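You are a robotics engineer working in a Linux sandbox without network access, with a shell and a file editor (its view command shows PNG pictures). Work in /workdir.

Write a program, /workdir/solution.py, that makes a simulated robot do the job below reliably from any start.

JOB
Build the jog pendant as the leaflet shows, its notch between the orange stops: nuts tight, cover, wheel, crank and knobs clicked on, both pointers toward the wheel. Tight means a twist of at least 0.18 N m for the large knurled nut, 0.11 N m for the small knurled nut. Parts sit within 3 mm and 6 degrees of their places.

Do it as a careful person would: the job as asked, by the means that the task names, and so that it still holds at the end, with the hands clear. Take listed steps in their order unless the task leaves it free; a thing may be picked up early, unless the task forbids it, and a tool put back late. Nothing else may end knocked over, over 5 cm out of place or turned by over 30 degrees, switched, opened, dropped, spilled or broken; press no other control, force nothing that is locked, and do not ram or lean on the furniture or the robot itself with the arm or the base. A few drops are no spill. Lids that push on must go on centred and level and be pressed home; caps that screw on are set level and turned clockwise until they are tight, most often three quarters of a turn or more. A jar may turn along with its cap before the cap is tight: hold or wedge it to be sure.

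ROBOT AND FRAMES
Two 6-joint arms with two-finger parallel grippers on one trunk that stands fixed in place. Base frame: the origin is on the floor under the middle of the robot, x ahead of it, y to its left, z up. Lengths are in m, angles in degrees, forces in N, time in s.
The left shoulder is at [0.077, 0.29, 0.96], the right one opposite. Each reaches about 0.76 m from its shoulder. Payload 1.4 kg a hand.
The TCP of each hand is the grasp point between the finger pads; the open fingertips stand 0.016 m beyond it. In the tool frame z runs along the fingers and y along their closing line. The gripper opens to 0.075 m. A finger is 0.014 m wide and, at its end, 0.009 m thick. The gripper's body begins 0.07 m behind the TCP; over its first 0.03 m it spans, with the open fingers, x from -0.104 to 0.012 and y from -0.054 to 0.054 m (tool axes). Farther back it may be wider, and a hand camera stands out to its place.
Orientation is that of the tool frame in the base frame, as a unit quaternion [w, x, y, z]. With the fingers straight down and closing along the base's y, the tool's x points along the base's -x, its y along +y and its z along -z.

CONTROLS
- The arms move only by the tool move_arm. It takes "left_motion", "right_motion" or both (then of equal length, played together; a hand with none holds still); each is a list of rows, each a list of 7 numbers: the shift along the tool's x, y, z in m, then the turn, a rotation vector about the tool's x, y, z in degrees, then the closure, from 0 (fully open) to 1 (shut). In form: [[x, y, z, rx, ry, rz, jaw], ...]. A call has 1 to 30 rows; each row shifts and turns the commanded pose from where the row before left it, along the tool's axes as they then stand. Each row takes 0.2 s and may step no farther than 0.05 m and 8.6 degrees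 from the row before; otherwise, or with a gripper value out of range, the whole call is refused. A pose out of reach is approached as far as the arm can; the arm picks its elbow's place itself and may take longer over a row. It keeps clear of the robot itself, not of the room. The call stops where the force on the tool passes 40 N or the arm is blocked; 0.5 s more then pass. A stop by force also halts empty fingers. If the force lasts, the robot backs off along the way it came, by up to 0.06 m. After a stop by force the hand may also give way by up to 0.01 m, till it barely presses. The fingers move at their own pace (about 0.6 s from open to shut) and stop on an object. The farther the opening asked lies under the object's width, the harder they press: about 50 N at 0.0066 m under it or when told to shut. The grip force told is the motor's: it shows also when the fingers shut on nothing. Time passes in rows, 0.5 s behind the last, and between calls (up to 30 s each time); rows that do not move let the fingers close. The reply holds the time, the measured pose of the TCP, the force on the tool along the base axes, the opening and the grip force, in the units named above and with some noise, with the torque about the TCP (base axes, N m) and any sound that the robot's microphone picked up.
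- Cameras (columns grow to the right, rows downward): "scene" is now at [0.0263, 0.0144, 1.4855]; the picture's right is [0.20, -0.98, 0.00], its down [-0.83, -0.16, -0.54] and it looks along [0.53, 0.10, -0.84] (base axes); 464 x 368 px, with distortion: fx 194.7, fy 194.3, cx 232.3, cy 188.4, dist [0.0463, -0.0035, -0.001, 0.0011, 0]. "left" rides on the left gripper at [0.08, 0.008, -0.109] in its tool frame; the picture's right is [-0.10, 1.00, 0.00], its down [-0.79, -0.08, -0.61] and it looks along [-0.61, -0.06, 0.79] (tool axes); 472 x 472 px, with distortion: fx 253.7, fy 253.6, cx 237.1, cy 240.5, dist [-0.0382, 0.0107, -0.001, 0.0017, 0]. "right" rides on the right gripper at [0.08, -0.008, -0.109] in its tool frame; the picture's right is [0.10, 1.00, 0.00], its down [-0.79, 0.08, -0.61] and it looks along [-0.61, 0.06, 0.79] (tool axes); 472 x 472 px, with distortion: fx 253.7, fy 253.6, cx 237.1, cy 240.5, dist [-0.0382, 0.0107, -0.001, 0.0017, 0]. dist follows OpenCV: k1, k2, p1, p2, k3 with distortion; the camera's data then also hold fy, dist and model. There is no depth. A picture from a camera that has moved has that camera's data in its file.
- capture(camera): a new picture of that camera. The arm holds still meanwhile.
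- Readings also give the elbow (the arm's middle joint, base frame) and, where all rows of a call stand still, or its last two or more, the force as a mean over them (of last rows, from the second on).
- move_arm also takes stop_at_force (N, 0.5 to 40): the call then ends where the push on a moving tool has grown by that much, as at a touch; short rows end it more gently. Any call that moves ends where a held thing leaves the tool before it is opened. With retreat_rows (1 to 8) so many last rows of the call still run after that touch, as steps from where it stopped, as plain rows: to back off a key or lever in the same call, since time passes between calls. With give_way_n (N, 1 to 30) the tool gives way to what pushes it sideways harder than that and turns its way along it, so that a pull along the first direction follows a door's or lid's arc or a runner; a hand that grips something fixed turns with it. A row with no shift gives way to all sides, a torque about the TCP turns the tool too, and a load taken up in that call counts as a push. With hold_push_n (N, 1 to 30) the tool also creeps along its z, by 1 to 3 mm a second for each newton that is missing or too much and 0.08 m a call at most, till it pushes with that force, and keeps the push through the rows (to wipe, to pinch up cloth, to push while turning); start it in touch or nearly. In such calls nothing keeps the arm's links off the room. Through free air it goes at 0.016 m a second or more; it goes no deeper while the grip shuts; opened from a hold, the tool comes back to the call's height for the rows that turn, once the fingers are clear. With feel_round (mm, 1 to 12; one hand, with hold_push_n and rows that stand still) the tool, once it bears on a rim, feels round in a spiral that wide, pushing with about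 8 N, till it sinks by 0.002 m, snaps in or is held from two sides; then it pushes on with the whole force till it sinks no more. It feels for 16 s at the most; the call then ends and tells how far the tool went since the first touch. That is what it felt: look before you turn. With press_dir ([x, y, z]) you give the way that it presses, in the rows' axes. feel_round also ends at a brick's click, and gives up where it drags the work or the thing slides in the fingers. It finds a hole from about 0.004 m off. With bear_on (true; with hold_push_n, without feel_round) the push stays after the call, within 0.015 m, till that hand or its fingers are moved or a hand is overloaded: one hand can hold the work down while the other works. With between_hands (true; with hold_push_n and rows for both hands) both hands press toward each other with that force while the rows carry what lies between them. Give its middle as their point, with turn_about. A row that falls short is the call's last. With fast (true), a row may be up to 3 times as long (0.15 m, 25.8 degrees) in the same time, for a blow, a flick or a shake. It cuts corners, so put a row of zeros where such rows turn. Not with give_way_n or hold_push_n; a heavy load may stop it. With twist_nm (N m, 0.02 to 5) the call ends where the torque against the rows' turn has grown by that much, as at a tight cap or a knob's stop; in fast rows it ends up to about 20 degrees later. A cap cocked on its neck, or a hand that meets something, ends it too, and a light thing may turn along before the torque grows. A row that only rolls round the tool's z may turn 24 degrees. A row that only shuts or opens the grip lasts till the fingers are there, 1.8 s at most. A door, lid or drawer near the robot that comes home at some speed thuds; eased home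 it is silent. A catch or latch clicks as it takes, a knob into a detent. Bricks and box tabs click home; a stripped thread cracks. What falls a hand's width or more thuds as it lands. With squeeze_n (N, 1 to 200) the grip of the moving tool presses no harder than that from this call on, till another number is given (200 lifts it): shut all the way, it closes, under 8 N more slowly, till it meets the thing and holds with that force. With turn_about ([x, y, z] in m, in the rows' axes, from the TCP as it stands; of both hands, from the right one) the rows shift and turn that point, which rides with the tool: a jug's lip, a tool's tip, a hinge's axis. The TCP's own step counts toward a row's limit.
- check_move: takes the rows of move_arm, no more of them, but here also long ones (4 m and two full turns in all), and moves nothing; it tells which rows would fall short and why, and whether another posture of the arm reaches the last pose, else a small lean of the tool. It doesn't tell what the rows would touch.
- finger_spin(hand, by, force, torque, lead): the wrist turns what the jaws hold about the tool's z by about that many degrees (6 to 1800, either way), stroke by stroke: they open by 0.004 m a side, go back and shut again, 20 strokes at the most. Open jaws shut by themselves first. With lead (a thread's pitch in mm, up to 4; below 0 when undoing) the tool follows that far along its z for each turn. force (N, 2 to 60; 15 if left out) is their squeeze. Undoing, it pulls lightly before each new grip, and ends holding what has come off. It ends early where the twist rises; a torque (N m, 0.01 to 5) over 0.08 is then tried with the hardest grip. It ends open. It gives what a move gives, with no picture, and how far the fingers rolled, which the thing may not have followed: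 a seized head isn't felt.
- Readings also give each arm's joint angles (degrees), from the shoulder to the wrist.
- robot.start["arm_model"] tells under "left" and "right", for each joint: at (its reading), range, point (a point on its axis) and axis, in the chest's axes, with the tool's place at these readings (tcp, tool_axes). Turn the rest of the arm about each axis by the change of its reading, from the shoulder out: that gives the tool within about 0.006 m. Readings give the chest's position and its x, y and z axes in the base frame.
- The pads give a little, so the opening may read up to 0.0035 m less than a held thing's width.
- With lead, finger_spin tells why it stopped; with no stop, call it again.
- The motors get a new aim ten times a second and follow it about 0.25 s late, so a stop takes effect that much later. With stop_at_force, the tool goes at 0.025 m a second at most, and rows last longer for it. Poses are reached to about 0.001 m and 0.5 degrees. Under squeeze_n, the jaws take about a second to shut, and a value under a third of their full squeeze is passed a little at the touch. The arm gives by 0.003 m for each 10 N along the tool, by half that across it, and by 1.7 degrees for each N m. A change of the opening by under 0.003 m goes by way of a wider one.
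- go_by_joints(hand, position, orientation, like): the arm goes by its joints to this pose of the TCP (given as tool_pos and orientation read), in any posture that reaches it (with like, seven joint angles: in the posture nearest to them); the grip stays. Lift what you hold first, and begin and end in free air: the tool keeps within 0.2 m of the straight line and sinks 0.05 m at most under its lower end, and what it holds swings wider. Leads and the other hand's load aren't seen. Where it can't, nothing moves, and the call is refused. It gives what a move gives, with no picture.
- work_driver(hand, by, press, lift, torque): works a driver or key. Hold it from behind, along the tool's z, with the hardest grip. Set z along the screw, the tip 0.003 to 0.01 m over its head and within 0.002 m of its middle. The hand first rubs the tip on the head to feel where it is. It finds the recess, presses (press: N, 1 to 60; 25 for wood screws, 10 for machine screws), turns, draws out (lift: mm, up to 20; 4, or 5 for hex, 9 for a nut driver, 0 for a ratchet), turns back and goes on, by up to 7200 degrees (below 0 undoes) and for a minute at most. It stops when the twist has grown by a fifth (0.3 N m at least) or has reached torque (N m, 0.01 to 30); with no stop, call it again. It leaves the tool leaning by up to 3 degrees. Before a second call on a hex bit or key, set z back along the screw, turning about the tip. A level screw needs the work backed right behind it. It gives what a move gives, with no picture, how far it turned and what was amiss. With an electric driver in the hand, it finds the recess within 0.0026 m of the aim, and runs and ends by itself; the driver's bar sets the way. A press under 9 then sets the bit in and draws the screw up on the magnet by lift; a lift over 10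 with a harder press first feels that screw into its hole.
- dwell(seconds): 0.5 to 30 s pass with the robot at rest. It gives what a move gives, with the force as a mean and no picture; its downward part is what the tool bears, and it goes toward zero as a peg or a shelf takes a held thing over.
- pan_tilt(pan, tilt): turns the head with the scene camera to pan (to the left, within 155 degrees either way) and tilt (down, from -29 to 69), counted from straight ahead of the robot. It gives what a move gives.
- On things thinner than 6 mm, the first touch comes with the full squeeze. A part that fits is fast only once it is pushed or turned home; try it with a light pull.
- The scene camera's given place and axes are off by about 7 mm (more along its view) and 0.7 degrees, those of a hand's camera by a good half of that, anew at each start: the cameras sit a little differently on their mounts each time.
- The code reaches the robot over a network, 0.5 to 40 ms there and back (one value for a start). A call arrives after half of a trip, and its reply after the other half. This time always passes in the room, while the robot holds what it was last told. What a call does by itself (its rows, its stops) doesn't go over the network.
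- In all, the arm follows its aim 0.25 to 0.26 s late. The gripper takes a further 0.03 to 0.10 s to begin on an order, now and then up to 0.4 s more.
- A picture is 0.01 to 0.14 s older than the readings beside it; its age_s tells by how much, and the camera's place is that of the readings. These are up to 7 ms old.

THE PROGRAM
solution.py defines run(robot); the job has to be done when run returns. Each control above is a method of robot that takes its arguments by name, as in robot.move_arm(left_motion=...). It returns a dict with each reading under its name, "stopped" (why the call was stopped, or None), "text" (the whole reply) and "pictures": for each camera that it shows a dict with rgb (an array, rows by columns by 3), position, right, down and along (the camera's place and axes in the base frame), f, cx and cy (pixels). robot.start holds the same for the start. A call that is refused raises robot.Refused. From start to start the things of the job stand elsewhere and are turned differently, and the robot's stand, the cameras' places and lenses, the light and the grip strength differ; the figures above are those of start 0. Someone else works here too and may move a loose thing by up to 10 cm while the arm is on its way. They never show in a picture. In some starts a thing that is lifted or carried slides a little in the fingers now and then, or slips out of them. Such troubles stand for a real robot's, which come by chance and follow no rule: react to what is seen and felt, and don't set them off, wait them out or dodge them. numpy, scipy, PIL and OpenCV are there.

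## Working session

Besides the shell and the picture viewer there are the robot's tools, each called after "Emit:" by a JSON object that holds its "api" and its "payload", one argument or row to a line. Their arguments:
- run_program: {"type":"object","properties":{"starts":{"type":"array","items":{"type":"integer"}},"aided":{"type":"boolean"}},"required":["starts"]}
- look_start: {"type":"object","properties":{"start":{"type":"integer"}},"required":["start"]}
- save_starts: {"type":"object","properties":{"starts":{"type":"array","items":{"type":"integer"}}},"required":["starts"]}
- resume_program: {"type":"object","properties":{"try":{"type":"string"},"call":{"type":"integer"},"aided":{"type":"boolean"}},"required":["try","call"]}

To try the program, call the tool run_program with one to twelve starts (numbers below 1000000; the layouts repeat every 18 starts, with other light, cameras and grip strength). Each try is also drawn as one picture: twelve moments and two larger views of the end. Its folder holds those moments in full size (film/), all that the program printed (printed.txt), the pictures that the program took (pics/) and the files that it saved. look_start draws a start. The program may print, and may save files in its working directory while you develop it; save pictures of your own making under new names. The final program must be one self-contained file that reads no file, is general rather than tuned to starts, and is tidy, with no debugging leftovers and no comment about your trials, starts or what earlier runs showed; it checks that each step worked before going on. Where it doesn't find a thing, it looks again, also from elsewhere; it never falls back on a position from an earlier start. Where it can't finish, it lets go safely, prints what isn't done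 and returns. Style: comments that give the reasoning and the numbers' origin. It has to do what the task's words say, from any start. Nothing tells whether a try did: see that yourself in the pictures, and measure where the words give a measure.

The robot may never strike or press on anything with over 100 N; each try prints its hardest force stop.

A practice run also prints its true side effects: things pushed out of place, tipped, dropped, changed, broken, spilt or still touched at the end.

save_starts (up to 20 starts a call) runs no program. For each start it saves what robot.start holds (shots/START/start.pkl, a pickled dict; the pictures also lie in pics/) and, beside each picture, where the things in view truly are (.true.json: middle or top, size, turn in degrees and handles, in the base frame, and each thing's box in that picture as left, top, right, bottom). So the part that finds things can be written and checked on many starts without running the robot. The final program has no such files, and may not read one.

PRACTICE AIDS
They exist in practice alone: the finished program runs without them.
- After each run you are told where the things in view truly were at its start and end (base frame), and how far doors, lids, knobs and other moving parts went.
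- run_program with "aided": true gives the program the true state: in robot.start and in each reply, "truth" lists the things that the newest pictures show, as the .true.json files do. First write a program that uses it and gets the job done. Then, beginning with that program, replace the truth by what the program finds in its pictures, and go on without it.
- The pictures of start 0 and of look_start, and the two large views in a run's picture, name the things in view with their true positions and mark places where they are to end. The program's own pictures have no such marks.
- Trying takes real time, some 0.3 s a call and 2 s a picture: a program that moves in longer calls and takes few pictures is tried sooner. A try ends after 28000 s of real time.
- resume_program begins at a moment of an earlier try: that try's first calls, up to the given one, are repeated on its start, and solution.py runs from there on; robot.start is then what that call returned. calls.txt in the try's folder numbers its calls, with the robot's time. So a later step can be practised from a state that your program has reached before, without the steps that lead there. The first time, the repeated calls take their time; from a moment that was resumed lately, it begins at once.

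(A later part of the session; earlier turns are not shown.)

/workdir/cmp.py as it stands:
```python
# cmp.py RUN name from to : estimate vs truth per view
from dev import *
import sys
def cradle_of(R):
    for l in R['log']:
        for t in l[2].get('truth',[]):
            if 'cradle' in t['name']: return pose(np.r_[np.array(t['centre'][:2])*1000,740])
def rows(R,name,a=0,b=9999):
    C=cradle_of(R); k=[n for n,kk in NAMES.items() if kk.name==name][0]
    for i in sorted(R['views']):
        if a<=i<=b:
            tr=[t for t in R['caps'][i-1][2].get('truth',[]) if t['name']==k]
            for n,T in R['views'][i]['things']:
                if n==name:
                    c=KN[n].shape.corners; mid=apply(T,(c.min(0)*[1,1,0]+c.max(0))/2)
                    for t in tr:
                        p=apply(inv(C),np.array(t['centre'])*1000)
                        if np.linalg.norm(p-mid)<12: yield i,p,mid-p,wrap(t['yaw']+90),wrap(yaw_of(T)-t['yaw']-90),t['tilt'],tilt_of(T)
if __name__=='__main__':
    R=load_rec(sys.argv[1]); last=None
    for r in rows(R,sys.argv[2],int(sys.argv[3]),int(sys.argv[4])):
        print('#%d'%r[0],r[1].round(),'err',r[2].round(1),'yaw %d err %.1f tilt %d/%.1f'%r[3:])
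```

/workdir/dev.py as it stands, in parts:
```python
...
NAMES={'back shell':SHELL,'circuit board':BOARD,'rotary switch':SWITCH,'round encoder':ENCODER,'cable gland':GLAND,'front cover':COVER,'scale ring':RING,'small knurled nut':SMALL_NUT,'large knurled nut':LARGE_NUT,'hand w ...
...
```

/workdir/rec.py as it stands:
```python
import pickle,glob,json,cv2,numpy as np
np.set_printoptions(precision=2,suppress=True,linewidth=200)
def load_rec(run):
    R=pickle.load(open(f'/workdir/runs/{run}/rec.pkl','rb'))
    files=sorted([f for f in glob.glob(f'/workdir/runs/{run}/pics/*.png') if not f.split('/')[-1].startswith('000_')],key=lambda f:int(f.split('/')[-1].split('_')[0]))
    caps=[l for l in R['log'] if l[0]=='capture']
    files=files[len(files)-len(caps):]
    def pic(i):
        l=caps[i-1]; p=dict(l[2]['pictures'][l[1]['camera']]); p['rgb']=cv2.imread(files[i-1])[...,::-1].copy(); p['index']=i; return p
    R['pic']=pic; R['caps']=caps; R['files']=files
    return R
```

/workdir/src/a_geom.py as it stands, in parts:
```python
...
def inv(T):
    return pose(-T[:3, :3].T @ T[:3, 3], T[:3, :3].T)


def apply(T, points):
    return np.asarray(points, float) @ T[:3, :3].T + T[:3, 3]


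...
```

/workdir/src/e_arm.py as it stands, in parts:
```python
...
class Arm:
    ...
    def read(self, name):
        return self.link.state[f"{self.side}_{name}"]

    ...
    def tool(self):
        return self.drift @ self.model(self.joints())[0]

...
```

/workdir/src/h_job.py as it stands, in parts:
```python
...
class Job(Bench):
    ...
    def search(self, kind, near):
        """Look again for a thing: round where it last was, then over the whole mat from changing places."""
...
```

Emit:
{"api": "run_program", "payload": {
  "starts": [0,2,4,9,10,11],
  "aided": true
}}

```text
start 0: the program ran to its end; ended at 873 s after 616 calls; force stops 0; side effects: none; picture: runs/028_start0/film.png
truly, at the start (base frame, m): back shell middle [0.497, 0.197, 0.749], turned -94.0 degrees; circuit board middle [0.616, 0.274, 0.749], turned 23.0 degrees; round encoder middle [0.598, 0.035, 0.763], turned -24.0 degrees; rotary switch middle [0.663, 0.052, 0.76], turned -23.0 degrees; rotary switch middle [0.478, 0.364, 0.76], turned -60.0 degrees; cable gland middle [0.423, 0.379, 0.747], turned 69.0 degrees; scale ring middle [0.393, -0.11, 0.745], turned -97.0 degrees; front cover middle [0.448, -0.022, 0.746], turned -87.0 degrees; large knurled nut middle [0.429, -0.113, 0.748], turned 62.0 degrees; hand wheel middle [0.513, -0.101, 0.747], turned -82.0 degrees; small knurled nut middle [0.462, -0.16, 0.744], turned -20.0 degrees; small knurled nut middle [0.533, -0.179, 0.744], turned -121.0 degrees; selector knob middle [0.561, -0.014, 0.748], turned -85.0 degrees; selector knob middle [0.661, 0.006, 0.748], turned -90.0 degrees; assembly cradle middle [0.45, 0.08, 0.752], turned -90.0 degrees; handwheel pendant middle [0.46, -0.668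, 1.022], turned -94.0 degrees
truly, at the end (base frame, m): back shell middle [0.45, 0.08, 0.763], turned -90.0 degrees; circuit board middle [0.456, 0.08, 0.77], turned -91.0 degrees; round encoder middle [0.496, 0.078, 0.786], turned -10.0 degrees; rotary switch middle [0.406, 0.08, 0.783], turned -1.0 degrees; rotary switch middle [0.44, 0.08, 0.783], turned -91.0 degrees; cable gland middle [0.361, 0.08, 0.765], turned -90.0 degrees; scale ring middle [0.393, -0.11, 0.745], turned -97.0 degrees; front cover middle [0.424, 0.014, 0.762], turned -113.0 degrees; large knurled nut middle [0.429, -0.113, 0.748], turned 62.0 degrees; hand wheel middle [0.513, -0.101, 0.747], turned -82.0 degrees; crank handle middle [0.587, -0.125, 0.753], turned 152.0 degrees; small knurled nut middle [0.462, -0.16, 0.744], turned -20.0 degrees; small knurled nut middle [0.533, -0.179, 0.744], turned -121.0 degrees; selector knob middle [0.561, -0.014, 0.748], turned -85.0 degrees; selector knob middle [0.661, 0.006, 0.748], turned -90.0 degrees; board rest middle [0.425, 0.29, 0.748], turned -90.0 degrees
Stopped, because no arm can take the front cover to its place.
Not done: cover, ring, near nut, far nut, large nut, wheel, near knob, far knob, crank.
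real 829 cpu 167

start 2: the program ran to its end; ended at 4052 s after 2888 calls; force stops 0; side effects: none; picture: runs/028_start2/film.png
truly, at the start (base frame, m): back shell middle [0.464, 0.484, 0.749], turned -85.0 degrees; circuit board middle [0.567, 0.36, 0.749], turned 3.0 degrees; round encoder middle [0.474, 0.24, 0.763], turned 128.0 degrees; rotary switch middle [0.451, 0.411, 0.76], turned 67.0 degrees; rotary switch middle [0.59, 0.098, 0.76], turned -68.0 degrees; cable gland middle [0.299, 0.213, 0.747], turned 88.0 degrees; scale ring middle [0.338, -0.198, 0.754], turned -50.0 degrees; front cover middle [0.383, 0.008, 0.746], turned -90.0 degrees; large knurled nut middle [0.388, -0.108, 0.744], turned -119.0 degrees; hand wheel middle [0.534, -0.089, 0.747], turned -91.0 degrees; crank handle middle [0.274, 0.098, 0.753], turned 39.0 degrees; small knurled nut middle [0.447, -0.112, 0.744], turned -103.0 degrees; small knurled nut middle [0.418, -0.051, 0.744], turned -84.0 degrees; selector knob middle [0.532, 0.062, 0.748], turned -129.0 degrees; selector knob middle [0.589, -0.016, 0.748], turned -77.0 degrees; board rest middle [0.375, 0.34, 0.748], turned -90.0 degrees
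truly, at the end (base frame, m): back shell middle [0.4, 0.13, 0.763], turned -90.0 degrees; circuit board middle [0.406, 0.13, 0.77], turned -89.0 degrees; round encoder middle [0.446, 0.131, 0.786], turned 127.0 degrees; rotary switch middle [0.389, 0.13, 0.783], turned 91.0 degrees; rotary switch middle [0.345, 0.129, 0.774], turned -89.0 degrees; cable gland middle [0.31, 0.13, 0.765], turned -90.0 degrees; scale ring middle [0.338, -0.198, 0.754], turned -50.0 degrees; front cover middle [0.407, 0.232, 0.746], turned -90.0 degrees; large knurled nut middle [0.388, -0.108, 0.744], turned -119.0 degrees; hand wheel middle [0.534, -0.089, 0.747], turned -91.0 degrees; small knurled nut middle [0.447, -0.112, 0.744], turned -103.0 degrees; small knurled nut middle [0.418, -0.051, 0.744], turned -84.0 degrees; selector knob middle [0.532, 0.062, 0.748], turned -129.0 degrees; selector knob middle [0.589, -0.016, 0.748], turned -77.0 degrees; board rest middle [0.375, 0.34, 0.748], turned -90.0 degrees; crank block middle [0.358, -0.218, 0.747], turned -94.0 degrees
Stopped, because the cover does not go into its place.
Not done: cover, ring, near nut, far nut, large nut, wheel, near knob, far knob, crank.
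real 4587 cpu 464

start 4: the program ran to its end; ended at 2135 s after 1450 calls; force stops 24, the hardest at 40 N; side effects: none; picture: runs/028_start4/film.png
truly, at the start (base frame, m): back shell middle [0.397, 0.166, 0.749], turned -87.0 degrees; circuit board middle [0.471, 0.305, 0.765], turned -85.0 degrees; round encoder middle [0.533, 0.126, 0.763], turned 172.0 degrees; rotary switch middle [0.586, 0.332, 0.76], turned -138.0 degrees; rotary switch middle [0.53, 0.202, 0.76], turned 98.0 degrees; cable gland middle [0.356, 0.392, 0.747], turned 84.0 degrees; scale ring middle [0.461, -0.18, 0.743], turned 37.0 degrees; front cover middle [0.444, -0.083, 0.746], turned 92.0 degrees; large knurled nut middle [0.5, -0.16, 0.744], turned -107.0 degrees; hand wheel middle [0.565, -0.211, 0.747], turned -87.0 degrees; crank handle middle [0.437, -0.297, 0.746], turned -114.0 degrees; small knurled nut middle [0.444, -0.278, 0.744], turned -86.0 degrees; small knurled nut middle [0.6, -0.267, 0.744], turned -123.0 degrees; selector knob middle [0.586, -0.013, 0.748], turned 83.0 degrees; assembly cradle middle [0.45, 0.03, 0.752], turned -90.0 degrees; board rest middle [0.464, 0.274, 0.748], turned -85.0 degrees
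truly, at the end (base frame, m): back shell middle [0.45, 0.03, 0.763], turned -90.0 degrees; round encoder middle [0.496, 0.03, 0.786], turned 162.0 degrees; rotary switch middle [0.44, 0.03, 0.783], turned 179.0 degrees; rotary switch middle [0.406, 0.03, 0.783], turned 89.0 degrees; cable gland middle [0.361, 0.03, 0.765], turned -90.0 degrees; scale ring middle [0.496, 0.029, 0.788], turned 52.0 degrees; front cover middle [0.45, 0.03, 0.779], turned -90.0 degrees; large knurled nut middle [0.496, 0.03, 0.795], turned -59.0 degrees; hand wheel middle [0.366, -0.081, 0.747], turned -90.0 degrees; crank handle middle [0.437, -0.297, 0.746], turned -114.0 degrees; small knurled nut middle [0.406, 0.03, 0.789], turned -22.0 degrees; small knurled nut middle [0.44, 0.03, 0.789], turned -12.0 degrees; selector knob middle [0.598, -0.06, 0.748], turned -84.0 degrees; selector knob middle [0.586, -0.013, 0.748], turned 83.0 degrees; crank block middle [0.38, -0.26, 0.747], turned -90.0 degrees; ring peg middle [0.385, -0.175, 0.748], turned -90.0 degrees
Stopped, because the right arm was stopped: stopped in row 8 (right hand): the force on the tool passed its limit at 40 N (the readings are from after the stop); the commanded pose is now the measured one.
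Not done: wheel, near knob, far knob, crank.
real 2144 cpu 232

start 9: the program ran to its end; ended at 1806 s after 1254 calls; force stops 0; side effects: none; picture: runs/028_start9/film.png
truly, at the start (base frame, m): back shell middle [0.43, 0.247, 0.749], turned -100.0 degrees; circuit board middle [0.394, 0.345, 0.765], turned 127.0 degrees; round encoder middle [0.579, 0.096, 0.763], turned 55.0 degrees; rotary switch middle [0.296, 0.469, 0.76], turned -164.0 degrees; cable gland middle [0.361, 0.42, 0.747], turned -77.0 degrees; scale ring middle [0.327, 0.005, 0.756], turned 46.0 degrees; front cover middle [0.373, 0.009, 0.746], turned -87.0 degrees; large knurled nut middle [0.429, -0.058, 0.744], turned -85.0 degrees; hand wheel middle [0.495, -0.046, 0.747], turned 1.0 degrees; crank handle middle [0.385, -0.062, 0.753], turned 159.0 degrees; small knurled nut middle [0.396, -0.185, 0.744], turned -101.0 degrees; small knurled nut middle [0.517, -0.138, 0.744], turned -77.0 degrees; selector knob middle [0.551, 0.043, 0.748], turned 159.0 degrees; selector knob middle [0.429, -0.116, 0.748], turned -84.0 degrees; pendant cord middle [0.539, -0.487, 1.065]; assembly cradle middle [0.4, 0.13, 0.752], turned -90.0 degrees
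truly, at the end (base frame, m): back shell middle [0.4, 0.13, 0.763], turned -90.0 degrees; circuit board middle [0.406, 0.13, 0.77], turned -91.0 degrees; round encoder middle [0.446, 0.129, 0.786], turned 59.0 degrees; rotary switch middle [0.356, 0.122, 0.774], turned -1.0 degrees; cable gland middle [0.311, 0.131, 0.765], turned -90.0 degrees; scale ring middle [0.371, 0.067, 0.78], turned 34.0 degrees; front cover middle [0.368, 0.079, 0.774], turned -31.0 degrees; large knurled nut middle [0.429, -0.058, 0.744], turned -85.0 degrees; hand wheel middle [0.495, -0.046, 0.747], turned 1.0 degrees; crank handle middle [0.385, -0.062, 0.753], turned 159.0 degrees; small knurled nut middle [0.396, -0.185, 0.744], turned -101.0 degrees; small knurled nut middle [0.345, 0.039, 0.774], turned -63.0 degrees; selector knob middle [0.551, 0.043, 0.748], turned 159.0 degrees; selector knob middle [0.429, -0.116, 0.748], turned -84.0 degrees; crank block middle [0.33, -0.16, 0.747], turned -90.0 degrees; board rest middle [0.437, 0.342, 0.748], turned -100.0 degrees
Stopped, because the fingers are not round the small nut.
Not done: near nut, far nut, large nut, wheel, near knob, far knob, crank.
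real 2100 cpu 257

start 10: the program ran to its end; ended at 4084 s after 2823 calls; force stops 1, the hardest at 40 N; side effects: none; picture: runs/028_start10/film.png
truly, at the start (base frame, m): back shell middle [0.415, 0.293, 0.749], turned -83.0 degrees; circuit board middle [0.569, 0.403, 0.749], turned -173.0 degrees; round encoder middle [0.588, 0.211, 0.763], turned 67.0 degrees; rotary switch middle [0.613, 0.285, 0.76], turned -8.0 degrees; rotary switch middle [0.542, 0.548, 0.76], turned -55.0 degrees; cable gland middle [0.422, 0.491, 0.747], turned -48.0 degrees; scale ring middle [0.381, 0.08, 0.756], turned -111.0 degrees; front cover middle [0.412, 0.063, 0.746], turned -94.0 degrees; large knurled nut middle [0.442, -0.041, 0.744], turned -103.0 degrees; hand wheel middle [0.557, -0.041, 0.747], turned -116.0 degrees; crank handle middle [0.459, -0.101, 0.753], turned -172.0 degrees; small knurled nut middle [0.448, -0.153, 0.744], turned -81.0 degrees; small knurled nut middle [0.51, -0.164, 0.744], turned 50.0 degrees; selector knob middle [0.606, 0.123, 0.748], turned -71.0 degrees; selector knob middle [0.54, 0.098, 0.748], turned -84.0 degrees; step knob middle [0.402, -0.558, 1.001], turned to -0.0 degrees (shut 0.0, open -90.0)
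truly, at the end (base frame, m): back shell middle [0.451, 0.18, 0.763], turned -90.0 degrees; round encoder middle [0.497, 0.178, 0.786], turned 68.0 degrees; rotary switch middle [0.407, 0.181, 0.783], turned -1.0 degrees; rotary switch middle [0.441, 0.18, 0.783], turned -1.0 degrees; cable gland middle [0.362, 0.179, 0.765], turned -90.0 degrees; scale ring middle [0.497, 0.179, 0.788], turned 145.0 degrees; front cover middle [0.451, 0.18, 0.778], turned -92.0 degrees; large knurled nut middle [0.442, -0.041, 0.744], turned -103.0 degrees; hand wheel middle [0.557, -0.041, 0.747], turned -116.0 degrees; crank handle middle [0.511, -0.143, 0.746], turned -127.0 degrees; small knurled nut middle [0.407, 0.181, 0.792], turned -22.0 degrees; small knurled nut middle [0.426, 0.103, 0.744], turned 163.0 degrees; selector knob middle [0.606, 0.123, 0.748], turned -71.0 degrees; selector knob middle [0.54, 0.098, 0.748], turned -84.0 degrees; step knob middle [0.402, -0.558, 1.001], turned to -0.0 degrees (shut 0.0, open -90.0); axis knob middle [0.431, -0.556, 1.03], turned to -0.0 degrees (shut 0.0, open -135.0)
truly, parts that move: step knob turns from 0 (shut) to -90 (open) degrees: -0 at the start, -0 to -0 on the way, -0 at the end; axis knob turns from 0 (shut) to -135 (open) degrees: -0 at the start, -0 to -0 on the way, -0 at the end
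Stopped, because the near nut does not go into its place.
Not done: near nut, far nut, large nut, wheel, near knob, far knob, crank.
real 4900 cpu 447

start 11: the program ran to its end; ended at 2323 s after 1581 calls; force stops 0; side effects: none; picture: runs/028_start11/film.png
truly, at the start (base frame, m): back shell middle [0.362, 0.299, 0.749], turned 109.0 degrees; circuit board middle [0.425, 0.492, 0.758], turned -20.0 degrees; rotary switch middle [0.556, 0.261, 0.76], turned -143.0 degrees; rotary switch middle [0.331, 0.512, 0.76], turned 135.0 degrees; cable gland middle [0.477, 0.558, 0.747], turned 137.0 degrees; scale ring middle [0.296, 0.01, 0.753], turned 31.0 degrees; front cover middle [0.359, 0.051, 0.746], turned -85.0 degrees; large knurled nut middle [0.389, -0.028, 0.744], turned -118.0 degrees; hand wheel middle [0.579, 0.083, 0.747], turned -91.0 degrees; crank handle middle [0.501, -0.148, 0.753], turned -95.0 degrees; small knurled nut middle [0.439, -0.038, 0.744], turned -97.0 degrees; small knurled nut middle [0.45, -0.12, 0.744], turned -96.0 degrees; selector knob middle [0.505, 0.078, 0.748], turned 39.0 degrees; selector knob middle [0.538, -0.019, 0.748], turned -100.0 degrees; handwheel pendant middle [0.41, -0.568, 1.022], turned -94.0 degrees; assembly cradle middle [0.4, 0.18, 0.752], turned -90.0 degrees
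truly, at the end (base frame, m): back shell middle [0.4, 0.18, 0.763], turned -90.0 degrees; cable gland middle [0.311, 0.18, 0.765], turned -90.0 degrees; scale ring middle [0.447, 0.179, 0.788], turned 88.0 degrees; front cover middle [0.4, 0.18, 0.779], turned -90.0 degrees; hand wheel middle [0.446, 0.179, 0.807], turned -91.0 degrees; crank handle middle [0.446, 0.164, 0.819], turned -50.0 degrees; small knurled nut middle [0.356, 0.18, 0.789], turned -119.0 degrees; small knurled nut middle [0.39, 0.18, 0.789], turned -44.0 degrees; selector knob middle [0.356, 0.18, 0.801], turned -90.0 degrees; selector knob middle [0.39, 0.18, 0.801], turned -90.0 degrees; board rest middle [0.379, 0.405, 0.748], turned -93.0 degrees; assembly cradle middle [0.4, 0.18, 0.752], turned -90.0 degrees; handwheel pendant middle [0.41, -0.568, 1.022], turned -94.0 degrees; crank block middle [0.33, -0.11, 0.747], turned -90.0 degrees; pendant cord middle [0.539, -0.437, 1.065]; ring peg middle [0.335, -0.025, 0.748], turned -90.0 degrees
truly, parts that move: step knob turns from 0 (shut) to -90 (open) degrees: -0 at the start, -0 to -0 on the way, -0 at the end; axis knob turns from 0 (shut) to -135 (open) degrees: -0 at the start, -0 to -0 on the way, -0 at the end
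Fitted, but not seen in the right place: large nut.
real 2288 cpu 272
```

```bash
cd /workdir; cp -r src src_028; P="errand|relay|TROUBLE|>>|seated|gone|landed cover|entered cover|shoved cover" W=130 ./ev 028_start0 | tail -42; grep -h UNDO runs/028*/log.txt | cut -c1-150
```

```text
74 errand shell left 0.05 yaw -4.04 lean 0 open 71.70
112 seated back shell 0.68 [0.2 0.1 0.1 0.5 0.1 -0.2] [0.2 0.1 14.4]  #50
116 errand board left 2.47 yaw 113.08 lean 0 open 37.80
143 TROUBLE the fingers are not round the circuit board
150 errand board left 2.94 yaw 23.59 lean 20 open 24.80
196 seated circuit board 0.64 [-0.2 -0.2 -0.1 -0.2 -0.1 0.1] [6.0 -0.7 21.5]  #85
200 relay rotary switch left 9.91 [80.0 85.0 0] -30.00
223 TROUBLE the fingers did not get the rotary switch properly
232 relay rotary switch left 11.14 [80.0 85.0 0] 0.00
264 errand near switch left 0.14 yaw 1.94 lean 0 open 33.80
310 seated rotary switch 0.60 [-0.6 0.1 1.1 -0.2 1.0 -0.3] [-44.6 -0.4 24.3]  #127
314 errand far switch left 0.07 yaw 31.09 lean 0 open 33.80
360 seated rotary switch 0.57 [-0.3 -0.1 0.5 -0.1 0.6 -0.4] [-10.0 -0.7 23.7]  #147
364 errand encoder left 4.17 yaw -44.84 lean 30 open 49
424 seated encoder 0.62 [0.1 -0.5 -0.2 0.8 0.8 0] [46.9 -1.3 23.0]  #169
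428 relay cable gland left 1.74 [-25.0 295.0 0] 90.00
466 errand gland left 1.19 yaw 92.03 lean 10 open 32.80
521 seated cable gland 0.57 [0.4 0.1 -0.5 0.4 -3.6 0.2] [-83.9 0.2 18.5]  #209
526 errand cover left 1.71 yaw 2.80 lean 0 open 66.80
560 stopped in row 8 (left hand): the held thing left the tool
560 TROUBLE the left arm was stopped: stopped in row 8 (left hand): the held thing left the tool
577 TROUBLE no arm can take the front cover to its place
583 TROUBLE no arm can take the front cover to its place
589 TROUBLE no arm can take the front cover to its place
595 TROUBLE no arm can take the front cover to its place
601 TROUBLE no arm can take the front cover to its place
607 TROUBLE no arm can take the front cover to its place
613 TROUBLE no arm can take the front cover to its place
 868 1247s UNDO near nut 0.08 hand 0.38 tz 0.00 nut [-119.0] [-118.0] stopped in row 3 (left hand): the torque grew by t
 874 1255s UNDO near nut 0.11 hand 0.90 tz -0.01 nut [-118.0] [-118.0] stopped in row 4 (left hand): the torque grew by t
 880 1268s UNDO near nut 0.14 hand 20.00 tz -0.06 nut [-118.0] [-99.0] None
1238 1856s UNDO large nut 0.08 hand 0.05 tz -0.02 nut [-99.0] [-99.0] stopped in row 3 (left hand): the torque grew by t
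1244 1861s UNDO large nut 0.11 hand -0.23 tz -0.01 nut [-99.0] [-99.0] stopped in row 3 (left hand): the torque grew by t
1250 1866s UNDO large nut 0.14 hand 0.15 tz -0.03 nut [-99.0] [-99.0] stopped in row 3 (left hand): the torque grew by t
1256 1872s UNDO large nut 0.18 hand 0.34 tz 0.02 nut [-99.0] [-99.0] stopped in row 3 (left hand): the torque grew by t
1262 1889s UNDO large nut 0.22 hand 20.00 tz -0.10 nut [-99.0] [-81.0] None
 813 1156s UNDO near nut 0.08 hand 0.50 tz -0.04 nut [-22.0] [-21.0] stopped in row 3 (left hand): the torque grew by t
 819 1171s UNDO near nut 0.11 hand 20.00 tz 0.05 nut [-21.0] [-22.0] None
1319 1932s UNDO large nut 0.08 hand -0.32 tz -0.03 nut [-61.0] [-61.0] stopped in row 3 (left hand): the torque grew by t
1325 1936s UNDO large nut 0.11 hand 0.37 tz 0.03 nut [-61.0] [-61.0] stopped in row 3 (left hand): the torque grew by t
1331 1943s UNDO large nut 0.14 hand -0.04 tz 0.03 nut [-61.0] [-61.0] stopped in row 3 (left hand): the torque grew by t
1337 1948s UNDO large nut 0.18 hand 0.49 tz -0.04 nut [-61.0] [-61.0] stopped in row 4 (left hand): the torque grew by t
1343 1954s UNDO large nut 0.22 hand 0.73 tz -0.01 nut [-61.0] [-60.0] stopped in row 4 (left hand): the torque grew by t
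1349 1968s UNDO large nut 0.26 hand 20.00 tz -0.07 nut [-60.0] [-42.0] None
```

View /workdir/runs/028_start0/film.png

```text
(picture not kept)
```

```bash
cd /workdir; P="errand|relay|TROUBLE|>>|seated|gone" W=110 ./ev 028_start2 | head -50; P="landed cover|entered cover|shoved cover|pressed cover" W=110 ./ev 028_start2 | head -24
```

```text
74 relay back shell left 6.40 [65.0 340.0 0] 0.00
111 errand shell left 4.98 yaw 0.05 lean 0 open 71.70
151 seated back shell 0.60 [-0.3 0 0.0 1.2 0.1 0.1] [-0.3 0 14.3]  #64
155 errand board left 0.80 yaw 93.25 lean 0 open 37.80
161 TROUBLE the circuit board is no longer where it was
174 errand board left 1.15 yaw 93.40 lean 0 open 37.80
219 seated circuit board 0.60 [-0.2 -0.4 -0.3 0.3 -0.1 -0.1] [5.9 -0.6 21.3]  #92
223 errand near switch left 4.78 yaw 22.87 lean 30 open 33.80
316 seated rotary switch 0.32 [1.8 -0.3 0.7 -0.2 -1.8 -0.6] [-41.4 -0.4 23.9]  #128
320 errand far switch left 0.11 yaw -25.08 lean 0 open 33.80
359 seated rotary switch 0.50 [-0.2 -0.4 0.8 -1.7 0.6 0.4] [-9.5 -0.8 24.0]  #144
363 errand encoder left 0.07 yaw -15 lean 0 open 49
414 seated encoder 0.55 [0.3 -0.5 1.5 0.4 0 0] [47.0 -1.0 24.6]  #166
418 relay cable gland left 2.90 [-40.0 130.0 0] 90.00
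448 errand gland left 1.38 yaw 90.10 lean 0 open 32.80
487 seated cable gland 0.51 [0.7 0 -1.0 0.1 -4.9 0] [-83.7 0.2 18.1]  #195
492 errand cover left 0.27 yaw 0.23 lean 0 open 71.80
745 TROUBLE the cover does not go into its place
762 errand cover left 1.61 yaw -0.22 lean 0 open 66.80
1066 TROUBLE the cover does not go into its place
1083 errand cover left 4.19 yaw -0.57 lean 10 open 63.80
1344 TROUBLE the cover does not go into its place
1361 errand cover left 3.15 yaw -0.02 lean 0 open 63.80
1607 TROUBLE the cover does not go into its place
1624 errand cover left 2.62 yaw 0.02 lean 10 open 66.80
1916 TROUBLE the cover does not go into its place
1933 errand cover left 3.18 yaw -0.44 lean 10 open 66.80
2254 TROUBLE the cover does not go into its place
2272 errand cover left 3.23 yaw -15.16 lean 10 open 66.80
2536 TROUBLE the cover does not go into its place
2553 relay front cover left 2.59 [5.0 100.0 0] 0.00
2585 errand cover left 3.42 yaw -0.82 lean 0 open 66.80
2875 TROUBLE the cover does not go into its place
534 landed cover 0 [-0.9 -0.4 -24.3 -0.3 0.7 0.2] 1.20
536 entered cover 0 [-0.8 -0.3 -23.1 -0.4 0.7 0.2] 2.50
556 landed cover 0 [-5.7 1.1 -15.4 0.5 1.3 0.1] 6.70
561 landed cover 1 [-5.6 -0.5 -15.8 -0.4 1.1 -0.1] 7.70
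566 landed cover 2 [-2.0 1.3 -3.0 -0.1 0.1 0.2] -0.30
568 entered cover 2 [-0.2 0.5 -2.0 -0.1 -0.1 0.3] 5.40
571 pressed cover 16.10
573 pressed cover 19.50
575 shoved cover [-0.2 0.2 -1.0 0.4 -1.2 0.2] 6.60
580 landed cover 3 [-4.6 1.3 -16.4 0 0.6 0.2] 7.60
585 landed cover 4 [0.5 -1.8 -16.8 -0.2 0 0.1] 5.30
600 landed cover 5 [-0.3 1.4 -16.3 0 0.7 0] 3.80
603 pressed cover 7.60
605 pressed cover 13.00
607 pressed cover 17.20
609 shoved cover [0.3 0.7 -2.1 0.6 -0.7 0.2] -0.50
614 landed cover 6 [-3.2 2.3 -23.1 1.6 0 0.2] 5.60
619 landed cover 7 [1.1 -0.3 -17.1 -0.3 -0.4 0.1] 6.30
624 landed cover 8 [0.1 -0.3 -4.6 -0.6 -0.3 0.5] 0.90
626 entered cover 8 [0.1 0.1 -1.7 -0.9 -0.3 0.4] 4.60
629 pressed cover 15.30
631 pressed cover 19.40
633 shoved cover [-0.1 0.3 -1.1 0.3 -0.9 0.4] 5.70
638 landed cover 9 [0.9 0.5 -8.1 0.2 -0.1 -0.1] 1.60
```

```bash
cd /workdir; P="errand|relay|TROUBLE|>>|seated|gone" W=110 ./ev 028_start10 | head -50; echo; P="errand|relay|TROUBLE|>>|seated|gone" W=110 ./ev 028_start9 | head -50
```

```text
56 right hand out of reach, approached as far as the arm can: row 3 (row 3: the arm would meet the other arm; 
57 TROUBLE the right arm was stopped: out of reach
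99 errand shell left 0.03 yaw 7.33 lean 0 open 71.70
137 seated back shell 0.60 [-0.2 0.2 0.1 1.2 -0.2 0.1] [-0.2 0.2 14.4]  #54
141 relay circuit board left 2.45 [35.0 310.0 0] -45.00
179 errand board left 0.27 yaw -45.26 lean 0 open 37.80
221 seated circuit board 0.61 [-0.2 0 -0.3 0.2 -0.1 -0.3] [5.9 -0.1 21.3]  #88
225 errand near switch left 4.12 yaw -6.34 lean 30 open 33.80
281 seated rotary switch 0.52 [-0.1 -0.4 1.0 0 0.2 0.1] [-43.2 -0.4 24.2]  #111
286 relay rotary switch left 11.83 [20.0 310.0 0] 60.00
292 TROUBLE the rotary switch is no longer where it was
301 relay rotary switch left 12.81 [35.0 310.0 0] 60.00
334 errand far switch left 0.13 yaw -27.77 lean 0 open 33.80
373 seated rotary switch 0.48 [-0.1 -0.6 0.9 -1.3 -0.2 0.5] [-9.3 -0.8 24.1]  #144
378 errand encoder left 1.85 yaw -15.03 lean 20 open 49
407 stopped in row 6 (left hand): the held thing left the tool
407 TROUBLE the left arm was stopped: stopped in row 6 (left hand): the held thing left the tool
411 stopped in row 5 (left hand): the arm was blocked
411 TROUBLE the left arm was stopped: stopped in row 5 (left hand): the arm was blocked
449 errand encoder left 1.91 yaw -29.98 lean 20 open 49
499 seated encoder 0.53 [0.2 -0.7 0.6 0 0.4 0] [47.0 -1.3 23.8]  #191
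503 errand gland left 0.84 yaw 43.73 lean 20 open 32.80
667 TROUBLE the gland does not go into its place
684 errand gland left 0.41 yaw 0.50 lean 10 open 32.80
720 stopped in row 6 (left hand): the force on the tool passed its limit at 40 N 
720 TROUBLE the left arm was stopped: stopped in row 6 (left hand): the force on the tool passed its limit at 
736 errand gland left 0.85 yaw 1.40 lean 10 open 32.80
809 seated cable gland 0.55 [0.2 0 -0.5 1.9 -3.0 0.3] [-84.8 0.4 18.6]  #290
819 relay scale ring left 4.59 [-70.0 100.0 0] -30.00
849 errand cover left 0.08 yaw -4.24 lean 0 open 71.80
884 heard: snap
892 seated front cover 0.52 [0.8 -0.4 0.8 -0.3 0 -0.3] [0.5 -1.2 33.2]  #323
896 errand ring left 0.22 yaw 29.40 lean 0 open 68.80
1106 seated scale ring 0.62 [0.1 0.3 1.0 0.2 -0.2 0] [45.7 -0.3 46.3]  #400
1113 errand near nut left 5.94 yaw -75.13 lean 35 open 36.30
1160 heard: pop
1170 heard: snap
1193 TROUBLE the left arm cannot reach [-60. 3. 90.]
1203 gone crank [8.3 -281.2 16.0]
1214 relay small nut right 6.86 [-70.0 -155.0 0] 30.00
1244 errand near nut left 0.45 yaw -90.09 lean 0 open 36.30
1360 heard: pop
1486 TROUBLE the near nut does not go into its place
1502 errand near nut left 0.17 yaw -60.30 lean 0 open 36.30
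1737 TROUBLE the near nut does not go into its place
1753 errand near nut left 0.31 yaw -59.72 lean 0 open 36.30
2002 TROUBLE the near nut does not go into its place
2020 errand near nut left 0.45 yaw -0.05 lean 10 open 36.30
2266 TROUBLE the near nut does not go into its place
2282 errand near nut left 0.65 yaw 44.81 lean 10 open 36.30

78 relay circuit board left 1.03 [-10.0 220.0 0] -30.00
113 errand shell left 0.58 yaw -10.06 lean 0 open 71.70
155 seated back shell 0.65 [-0.3 0.1 0.2 0.8 0 0.1] [-0.3 0.1 14.5]  #67
159 errand board left 0.09 yaw -29.12 lean 0 open 37.80
195 seated circuit board 0.65 [0.4 0 -0.5 -0.1 -0.3 -0.1] [6.8 0 21.1]  #83
199 errand near switch left 1.95 yaw 22.45 lean 20 open 33.80
241 seated rotary switch 0.60 [0.2 0.1 0.8 -0.3 -0.6 0.9] [-42.9 0 24.0]  #101
245 relay rotary switch left 2.66 [-85.0 325.0 0] 90.00
279 errand far switch left 0.07 yaw -0.47 lean 0 open 33.80
324 seated rotary switch 0.58 [-0.2 0.3 0.9 0.5 1.1 -1.1] [-9.3 0.2 24.1]  #133
328 errand encoder left 1.86 yaw -15 lean 20 open 49
377 seated encoder 0.63 [0.5 -0.8 0.1 -0.3 -0.2 0] [47.5 -1.4 23.3]  #154
381 errand gland left 0.42 yaw 13.28 lean 10 open 32.80
441 seated cable gland 0.55 [-0.1 0 -0.2 0.4 -2.9 0.1] [-84.5 0.1 18.9]  #177
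451 relay scale ring left 5.54 [-55.0 100.0 0] 0.00
485 errand cover left 0.17 yaw 2.67 lean 0 open 71.80
534 heard: snap
544 seated front cover 0.65 [-0.1 0.7 0.8 0.9 0.1 0.1] [-0.4 0.5 33.2]  #216
548 errand ring left 0.11 yaw 30.42 lean 0 open 68.80
599 seated scale ring 0.68 [-0.3 -0.4 1.1 1.5 0.9 0] [46.4 -1.1 46.4]  #239
606 errand near nut right 0.75 yaw 30.01 lean 10 open 36.30
778 heard: pop
824 TROUBLE the near nut does not go into its place
864 TROUBLE no arm can take the small nut to its place
870 TROUBLE no arm can take the small nut to its place
876 errand near nut left 15.46 yaw 10.62 lean 30 open 28.30
904 TROUBLE the fingers did not get the small nut properly
913 errand near nut left 0.49 yaw -30.57 lean 0 open 36.30
942 TROUBLE the fingers did not get the small nut properly
965 errand near nut left 0.34 yaw -58.52 lean 0 open 36.30
1201 TROUBLE the near nut does not go into its place
1205 stopped in row 6 (left hand): the held thing left the tool
1205 TROUBLE the left arm was stopped: stopped in row 6 (left hand): the held thing left the tool
1228 errand near nut left 7.77 yaw -73.25 lean 10 open 36.30
1250 TROUBLE the fingers are not round the small nut
```

```bash
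cd /workdir; P="landed|entered|shoved|heard|descend|grip|down|hold" W=110 ./ev 028_start9 606 800 | grep -v "hold 0.[0-9]* 0.[0-9]* \[.*XX" | awk '/hold/{if(n++>5)next} {print}' | head -70
```

```text
609 descend 19.82 [-0.3 -6.2 -0.2 -0.4 0 -1.0]
611 descend 11.82 [1.2 2.6 -0.3 0.4 -0.1 0.5]
613 descend 11.82 [-3.1 0.9 -0.8 0.4 0.2 0.3]
615 descend 11.82 [0.9 1.7 1.8 0 -0.1 0.3]
617 descend 11.82 [-0.3 1.4 -0.6 -0.1 0.1 0.1]
619 descend 11.82 [-1.7 0.7 1.2 0.1 0.1 0.2]
621 descend 11.82 [1.0 2.0 1.5 0 0 0.3]
623 descend 11.82 [0.7 1.9 0.2 -0.1 0.2 -0.2]
625 descend 11.82 [-1.6 0.5 -1.5 -0.1 0.2 -0.2]
629 down [-1.7 0 0.5 0 0.3 -0.1] tips -3.45 3.60
630 grip 21.40 22.30
631 hold 0.57 0 [-0.1 0 -0.1 -0.5 0.2 0.1] open 21.40 #252
633 hold 0.58 0 [0.1 0.1 0.1 -0.1 -0.1 0] open 21.40 #253
637 hold 0.60 0.19 [4.5 -0.1 -0.8 0 3.5 0] open 21.30 #254
637 descend 26.50 [2.2 9.0 5.2 4.2 -2.3 0.2]
639 hold 0.56 0.55 [0.1 0 0.1 0.1 0.9 0] open 21.30 #255
639 descend 21.50 [-0.8 0.1 1.7 0.5 0.2 0.1]
641 hold 0.57 0.56 [0.1 0 0.1 0.1 0.7 0] open 21.30 #256
641 descend 17.50 [-0.6 -1.1 -2.2 -0.1 0.4 0.1]
643 hold 0.57 0.57 [0.1 0 0.1 0.1 0.7 0] open 21.30 #257
643 descend 17.50 [-0.3 -1.2 -2.0 -0.1 0.5 0.1]
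645 descend 17.50 [0.3 -1.7 -1.9 -0.3 0.3 -0.2]
647 descend 17.50 [0.5 -2.6 -2.7 -0.5 0.2 -0.3]
649 descend 17.50 [0.3 -2.0 -2.0 -0.4 0.2 -0.2]
651 descend 17.50 [0.4 -0.3 -1.8 -0.3 0 0.0]
654 landed near nut 0 [-0.2 -1.0 -19.2 -0.8 0.3 0] 6.30
659 landed near nut 1 [-0.6 -1.1 -19.3 -0.8 0.3 0] 5.20
664 landed near nut 2 [-0.9 -1.5 -19.2 -0.2 -0.1 0] 6.60
667 shoved near nut [-1.0 -1.6 -19.2 -0.4 0.2 0.1] 4.20
672 landed near nut 3 [-0.6 -1.0 -19.1 -0.1 -0.1 0.1] 6.80
677 landed near nut 4 [2.4 3.7 -4.4 0.7 -0.8 0.1] 1.10
679 entered near nut 4 [2.4 3.8 -4.4 0.6 -0.7 0.1] 4.90
682 shoved near nut [2.3 3.8 -4.3 0.7 -0.8 0.2] 4.70
684 descend 22.50 [0.8 1.6 -1.9 1.0 -1.0 0.1]
686 descend 17.50 [-1.5 0 -2.2 0.3 0.1 0.1]
688 descend 17.50 [-1.5 -1.1 -2.0 -0.3 0.5 0.1]
690 descend 17.50 [-1.4 -1.1 -1.9 -0.5 0.7 0.1]
692 descend 17.50 [1.1 1.3 0.5 0.1 0.2 0.1]
694 descend 17.50 [-0.5 -1.0 -2.4 -0.2 0.4 0.1]
697 landed near nut 5 [-0.6 -1.4 -18.9 -0.8 0.8 0.1] 6.40
700 shoved near nut [-0.8 -1.5 -18.8 -1.2 1.1 -0.1] 4.70
705 landed near nut 6 [-1.1 -2.5 -18.8 -0.4 0.3 -0.1] 5.10
710 landed near nut 7 [-0.3 -0.8 -18.8 -1.0 0.7 -0.1] 6.60
715 landed near nut 8 [0.4 1.1 -8.8 0.5 -0.4 -0.1] 2.10
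717 entered near nut 8 [0.4 1.1 -8.7 0.3 -0.2 0] 5.50
720 shoved near nut [0.4 1.0 -8.7 0.3 -0.3 0] 5.00
725 landed near nut 9 [0.4 2.3 -8.4 0.3 -0.3 0.1] 2.10
727 entered near nut 9 [0.7 2.4 -8.2 0 -0.2 0] 5.40
730 shoved near nut [1.4 2.7 -7.4 0.2 -0.4 0.1] 5.10
732 descend 22.50 [1.4 3.0 6.9 0.7 -0.8 0]
734 descend 17.50 [-0.4 2.0 1.3 0.5 -0.4 0.1]
736 descend 17.50 [-2.0 -0.2 -2.5 -0.3 0.1 0.1]
738 descend 17.50 [-0.2 0.8 -0.6 -0.1 0 0.1]
741 landed near nut 10 [0.3 1.3 -8.9 -0.1 0.1 0.1] 2.40
743 entered near nut 10 [0.3 1.3 -8.9 -0.2 0.2 0.1] 4.50
746 shoved near nut [0.2 1.3 -8.9 -0.1 0.1 0.1] 6.20
751 landed near nut 11 [-3.3 -4.0 -19.0 -0.7 0.5 0.1] 5.70
754 shoved near nut [-3.4 -4.3 -18.9 -0.8 1.0 0.1] 2.10
759 landed near nut 12 [0.6 1.5 -8.8 0.1 0.4 -0.2] 1.80
761 entered near nut 12 [0.5 1.3 -8.7 -0.1 0.5 -0.2] 5.60
764 shoved near nut [0.4 1.1 -8.9 -0.3 0.7 -0.2] 4.00
769 landed near nut 13 [-0.8 -2.1 -18.8 -0.2 0.5 -0.2] 5.40
774 landed near nut 14 [2.3 2.0 -7.9 0.5 -0.2 0.1] 2.40
776 entered near nut 14 [2.2 2.1 -7.6 0.3 0 0.1] 4.10
778 heard: pop
779 shoved near nut [2.4 3.9 -4.6 0.9 -0.6 0.3] 3.80
781 descend 22.50 [3.3 4.8 4.0 1.7 -0.9 0.1]
783 descend 17.50 [1.7 1.8 1.2 -0.4 -0.3 0]
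785 descend 17.50 [0.8 0.9 -1.1 -0.6 -0.4 0]
787 descend 17.50 [-0.3 -3.3 -4.6 -1.0 0.1 0]
```

```bash
cd /workdir; cat > q12.py <<'EOF'
# true hold changes (slides) : q12.py pattern
from cmp import *
import re
for d in sorted(glob.glob('/workdir/runs/'+sys.argv[1])):
    run=d.split('/')[-1]; R=load_rec(run); C=cradle_of(R); L=open(d+'/log.txt').read().split('\n')
    if C is None: continue
    last=None; name=None; anch={}
    for k,l in enumerate(L):
        m=re.search(r'(errand|relay) (.*?) (left|right)',l)
        if m: name=m.group(2); last=None
        m=re.search(r'hold .* #(\d+)',l)
        if not m: continue
        i=int(m.group(1)); V=R['views'][i]; tool=V['cam']@V['gripper'][2]; tip=apply(tool,Z*10)
        anch=any('look l' in x or 'look r' in x for x in L[k-2:k]) and 'off=[0.0 ' not in L[k-2] and 'off=[-0.0 ' not in L[k-2]
        tr=[t for t in R['caps'][i-1][2].get('truth',[]) if t['name'] in NAMES and NAMES[t['name']].grips and NAMES[t['name']].name.split()[-1]==name.split()[-1]]
        tr=[(np.linalg.norm(apply(inv(C),np.array(t['centre'])*1000)-tip),t) for t in tr]
        if not tr or not anch: continue
        dist,t=min(tr,key=lambda x:x[0])
        if dist>45: continue
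        p=apply(inv(tool)@inv(C),np.array(t['centre'])*1000); kind=NAMES[t['name']]; c=kind.shape.corners
        est=min([apply(inv(tool)@T,(c.min(0)*[1,1,0]+c.max(0))/2) for n,T in V['things'] if n==kind.name],key=lambda e:np.linalg.norm(e-p))
        if last is not None and np.linalg.norm(p-last[0])>2.6: print(run[4:],name,l.split()[0],'#%d->%d'%(last[1],i),'move',(p-last[0]).round(1),'down',(tool[:3,:3].T@-Z).round(1),'tilt',last[2],t['tilt'],'esterr',(est-p).round(1))
        last=(p,i,t['tilt'])
EOF
sed -i 's/^    files=files\[len(files)-len(caps):\]/    files=files[len(files)-len(caps):] if files else []/' rec.py; python3 q12.py '02[78]*' | head -70
```

```text
start0 shell 99 #43->44 move [-1.   0.   2.9] down [-0. -0.  1.] tilt 1 1 esterr [ 0.4 -0.6 -0.5]
start4 shell 108 #47->48 move [-3.8 -0.5  2.6] down [ 0. -0.  1.] tilt 1 1 esterr [ 3.5 -0.3 -1.6]
start4 shell 110 #48->49 move [ 3.5 -0.6 -0.8] down [ 0. -0.  1.] tilt 1 0 esterr [ 0.   0.3 -0.8]
start4 shell 118 #52->53 move [-4.2  0.8  1. ] down [ 0. -0.  1.] tilt 0 0 esterr [ 4.3 -0.6 -1.1]
start4 shell 120 #53->54 move [ 4.7 -0.3 -0.2] down [0. 0. 1.] tilt 0 0 esterr [-0.4 -0.2 -0.8]
start7 board 154 #65->66 move [-2.8  0.5 -0.1] down [ 0. -0.  1.] tilt 1 1 esterr [ 2.4  0.4 -0.9]
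start7 board 156 #66->67 move [ 2.8 -0.3 -0.3] down [ 0. -0.  1.] tilt 1 0 esterr [-0.4  0.7 -0.8]
start7 board 163 #68->70 move [ 3.6 -0.1  0.3] down [0. 0. 1.] tilt 0 3 esterr [-3.4  0.4 -0.9]
start7 board 167 #70->72 move [-3.3  0.1 -0.6] down [0. 0. 1.] tilt 3 1 esterr [-0.1  0.3 -0.5]
start7 cover 498 #206->207 move [0.2 0.1 5.1] down [0. 0. 1.] tilt 0 0 esterr [-0.2 -0.2 -7.1]
start10 cover 875 #315->316 move [0.1 0.1 5.1] down [0. 0. 1.] tilt 1 1 esterr [-0.3 -0.6 -5.4]
start10 near nut 2816 #960->961 move [ 0.3  1.1 -2.8] down [ 0. -0.  1.] tilt 0 0 esterr [-0.1 -0.8  2.7]
start11 board 193 #81->82 move [-1.   2.6 -3.9] down [-0. -0.  1.] tilt 16 1 esterr [0.7 0.3 0.1]
start11 near switch 250 #106->107 move [-0.9  0.   4.1] down [ 0. -0.  1.] tilt 0 2 esterr [ 0.2  0.1 -1.2]
start2 gland 471 #188->189 move [0.1 3.9 0.1] down [-0. -0.  1.] tilt 1 0 esterr [-0.8 -0.7  1.2]
start2 cover 649 #257->258 move [-0.8  1.1  4.8] down [0. 0. 1.] tilt 2 1 esterr [ 0.5 -0.7 -4.8]
start2 cover 651 #258->259 move [ 0.3 -0.5 -4.3] down [ 0. -0.  1.] tilt 1 1 esterr [ 0.2 -0.2 -0.6]
start2 cover 913 #352->353 move [-0.6 -0.3 -3.2] down [0. 0. 1.] tilt 1 6 esterr [0.3 0.7 3.2]
start2 cover 934 #360->361 move [ 0.3 -0.7  2.7] down [-0.  0.  1.] tilt 1 2 esterr [-0.5  0.8 -1.7]
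start2 cover 993 #381->382 move [-0.3  0.1  3.5] down [-0.  0.  1.] tilt 6 2 esterr [ 0.5  0.4 -2.6]
start2 cover 995 #382->383 move [ 0.8  0.3 -2.6] down [-0.1  0.   1. ] tilt 2 1 esterr [-0.4  0.1 -0.1]
start2 cover 1122 #428->429 move [-0.6 -0.1 -2.7] down [ 0.2 -0.   1. ] tilt 0 0 esterr [ 0.2 -0.  -0.7]
start2 cover 1127 #431->432 move [ 0.7 -0.4  3. ] down [0.2 0.  1. ] tilt 0 0 esterr [-0.5  0.3 -3.2]
start2 cover 1130 #432->433 move [-0.6  0.7 -3.2] down [ 0.2 -0.   1. ] tilt 0 1 esterr [ 0.1 -0.5 -0.1]
start2 cover 1177 #448->449 move [-0.7  0.4  2.5] down [0.2 0.  1. ] tilt 1 1 esterr [ 0.3 -0.1 -2.8]
start2 cover 1180 #449->450 move [ 0.1 -0.1 -2.7] down [0.2 0.  1. ] tilt 1 1 esterr [ 0.1  0.  -0.1]
start2 cover 1228 #465->466 move [ 0.3 -0.3  3.3] down [0.1 0.  1. ] tilt 1 1 esterr [-0.3  0.  -3.1]
start2 cover 1232 #466->468 move [-0.8 -0.5 -2.8] down [ 0.1 -0.   1. ] tilt 1 1 esterr [ 0.6  0.5 -0.4]
start2 cover 1286 #486->487 move [ 0.5 -1.   2.7] down [0.2 0.  1. ] tilt 2 1 esterr [-0.6  0.4 -3.4]
start2 cover 1295 #490->491 move [-0.5 -0.6 -3.8] down [ 0.2 -0.   1. ] tilt 0 1 esterr [0.1 0.1 0.4]
start2 cover 1380 #514->517 move [ 3.3 -0.4  2.1] down [-0. -0.  1.] tilt 0 0 esterr [-3.2  0.2  0.3]
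start2 cover 1385 #518->519 move [3.6 0.4 6.3] down [0. 0. 1.] tilt 0 0 esterr [-4.3 -0.3 -6.3]
start2 cover 1387 #519->520 move [-5.  -0.2 -6.4] down [-0. -0.  1.] tilt 0 0 esterr [ 0.6 -0.1  0.1]
start2 cover 1390 #521->522 move [ 8.4 -0.9  1.6] down [ 0. -0.  1.] tilt 0 0 esterr [-7.9  0.8 -1.6]
start2 cover 1396 #524->525 move [-3.4  1.8  9.5] down [-0.  0.  1.] tilt 1 1 esterr [ -4.8  -1.8 -10.8]
start2 cover 1398 #525->526 move [ 5.5 -2.1 -9.9] down [0. 0. 1.] tilt 1 1 esterr [-10.3   0.3  -0.8]
start2 cover 1400 #526->527 move [-9.9  0.  -0.4] down [-0. -0.  1.] tilt 1 1 esterr [-0.3  0.3 -0.5]
start2 cover 1402 #527->528 move [ 6.9 -0.   0.2] down [-0. -0.  1.] tilt 1 1 esterr [-7.3  0.3 -0.5]
start2 cover 1404 #528->529 move [ 3.  -0.3  0.5] down [-0.  0.  1.] tilt 1 1 esterr [-10.3   0.6  -1.2]
start2 cover 1407 #529->530 move [-10.1   0.8  -0.5] down [-0. -0.  1.] tilt 1 1 esterr [-0.2 -0.3 -0.7]
start2 cover 1412 #530->531 move [ 7.1 -1.4 -0.2] down [-0.  0.  1.] tilt 1 1 esterr [-7.3  1.2 -0.6]
start2 cover 1417 #531->532 move [-7.4  0.2 -0.5] down [-0. -0.  1.] tilt 1 1 esterr [-0.   0.9  0.1]
start2 cover 1447 #542->543 move [5.  0.7 7.9] down [-0.  0.  1.] tilt 1 1 esterr [-5.6 -0.9 -8.1]
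start2 cover 1449 #543->544 move [-5.3 -1.  -7.6] down [-0. -0.  1.] tilt 1 1 esterr [-0.3  0.1 -0.4]
start2 cover 1508 #565->566 move [ 3.1  0.1 -0.1] down [-0.  0.  1.] tilt 1 1 esterr [-2.8  0.3  0. ]
start2 cover 1511 #566->567 move [-2.9 -0.2 -0.1] down [-0.  0.  1.] tilt 1 1 esterr [-0.3  0.5  0.3]
start2 cover 1519 #570->571 move [6.3 1.4 5.7] down [0. 0. 1.] tilt 1 1 esterr [-7.3 -0.7 -6.5]
start2 cover 1521 #571->572 move [-0.1 -0.9 -5.2] down [ 0. -0.  1.] tilt 1 1 esterr [-7.3  0.2 -1.3]
start2 cover 1523 #572->573 move [ 3.5 -0.3 -0.7] down [0. 0. 1.] tilt 1 1 esterr [-10.8   0.6  -0.8]
start2 cover 1532 #576->577 move [-10.2   0.7  -0.8] down [-0. -0.  1.] tilt 1 1 esterr [ 0.2  0.4 -0.6]
start2 cover 1551 #582->583 move [11.4  0.1  0.7] down [0. 0. 1.] tilt 1 1 esterr [-11.    0.1  -0.8]
start2 cover 1563 #585->586 move [-2.   1.8  7.3] down [0. 0. 1.] tilt 1 1 esterr [-10.3  -1.1  -7.4]
start2 cover 1565 #586->587 move [-6.8 -1.7 -5.7] down [-0.  0.  1.] tilt 1 2 esterr [-3.4  0.6 -1.9]
start2 cover 1569 #588->589 move [3.9 1.4 0.7] down [-0.  0.  1.] tilt 2 2 esterr [-8.5 -0.3 -1.1]
start2 cover 1571 #589->590 move [ 2.7 -0.3  0.9] down [0. 0. 1.] tilt 2 1 esterr [-11.1   0.   -2.1]
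start2 cover 1582 #590->595 move [-10.    0.2  -1.2] down [-0. -0.  1.] tilt 1 2 esterr [-1.1 -0.2 -0.7]
start2 cover 1594 #597->598 move [ 2.5 -0.8 -0.5] down [0. 0. 1.] tilt 1 1 esterr [-3.2  0.9 -0.1]
start2 cover 1614 #601->602 move [-1.  -0.2 -2.9] down [0. 0. 1.] tilt 1 1 esterr [1.  1.2 2.4]
start2 cover 1645 #612->613 move [0.4 1.4 4. ] down [-0.2 -0.   1. ] tilt 1 1 esterr [ 0.1 -0.1 -2.3]
start2 cover 1649 #614->615 move [ 0.6 -0.7 -3.7] down [-0.2 -0.   1. ] tilt 0 0 esterr [0.  0.5 0.7]
start2 cover 1653 #616->617 move [-4.1  0.1 -0.6] down [-0.2 -0.   1. ] tilt 0 0 esterr [4.1 0.4 1.6]
start2 cover 1657 #618->619 move [5.  0.2 1.3] down [-0.2 -0.   1. ] tilt 0 1 esterr [0.3 0.7 0.9]
start2 cover 1776 #662->663 move [-2.9  1.1 -0.7] down [-0.2 -0.   1. ] tilt 1 1 esterr [ 3.6 -0.7  0.7]
start2 cover 1778 #663->664 move [ 3.6 -1.6  0.3] down [-0.1  0.   1. ] tilt 1 1 esterr [-0.   0.9  0.5]
start2 cover 1957 #729->730 move [-0.2  1.4  2.9] down [-0.2  0.   1. ] tilt 1 1 esterr [ 1.3 -0.5 -4. ]
start2 cover 1959 #730->731 move [ 1.2 -1.8 -4.6] down [-0.2  0.   1. ] tilt 1 1 esterr [0.2 1.3 0.7]
start2 cover 2216 #829->830 move [ 1.  -0.9 -4.3] down [-0.2 -0.   1. ] tilt 0 7 esterr [-0.9  1.2  4.1]
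start2 cover 2610 #966->967 move [-0.2 -0.7  3.5] down [0. 0. 1.] tilt 1 1 esterr [ 0.1  1.4 -2. ]
start2 cover 2809 #1041->1042 move [-0.1  0.3  4.3] down [-0.  0.  1.] tilt 6 2 esterr [-0.3  0.8 -3.9]
start2 cover 2811 #1042->1043 move [-0.5  0.5 -4.2] down [-0. -0.  1.] tilt 2 1 esterr [0.3 0.3 0.3]
```

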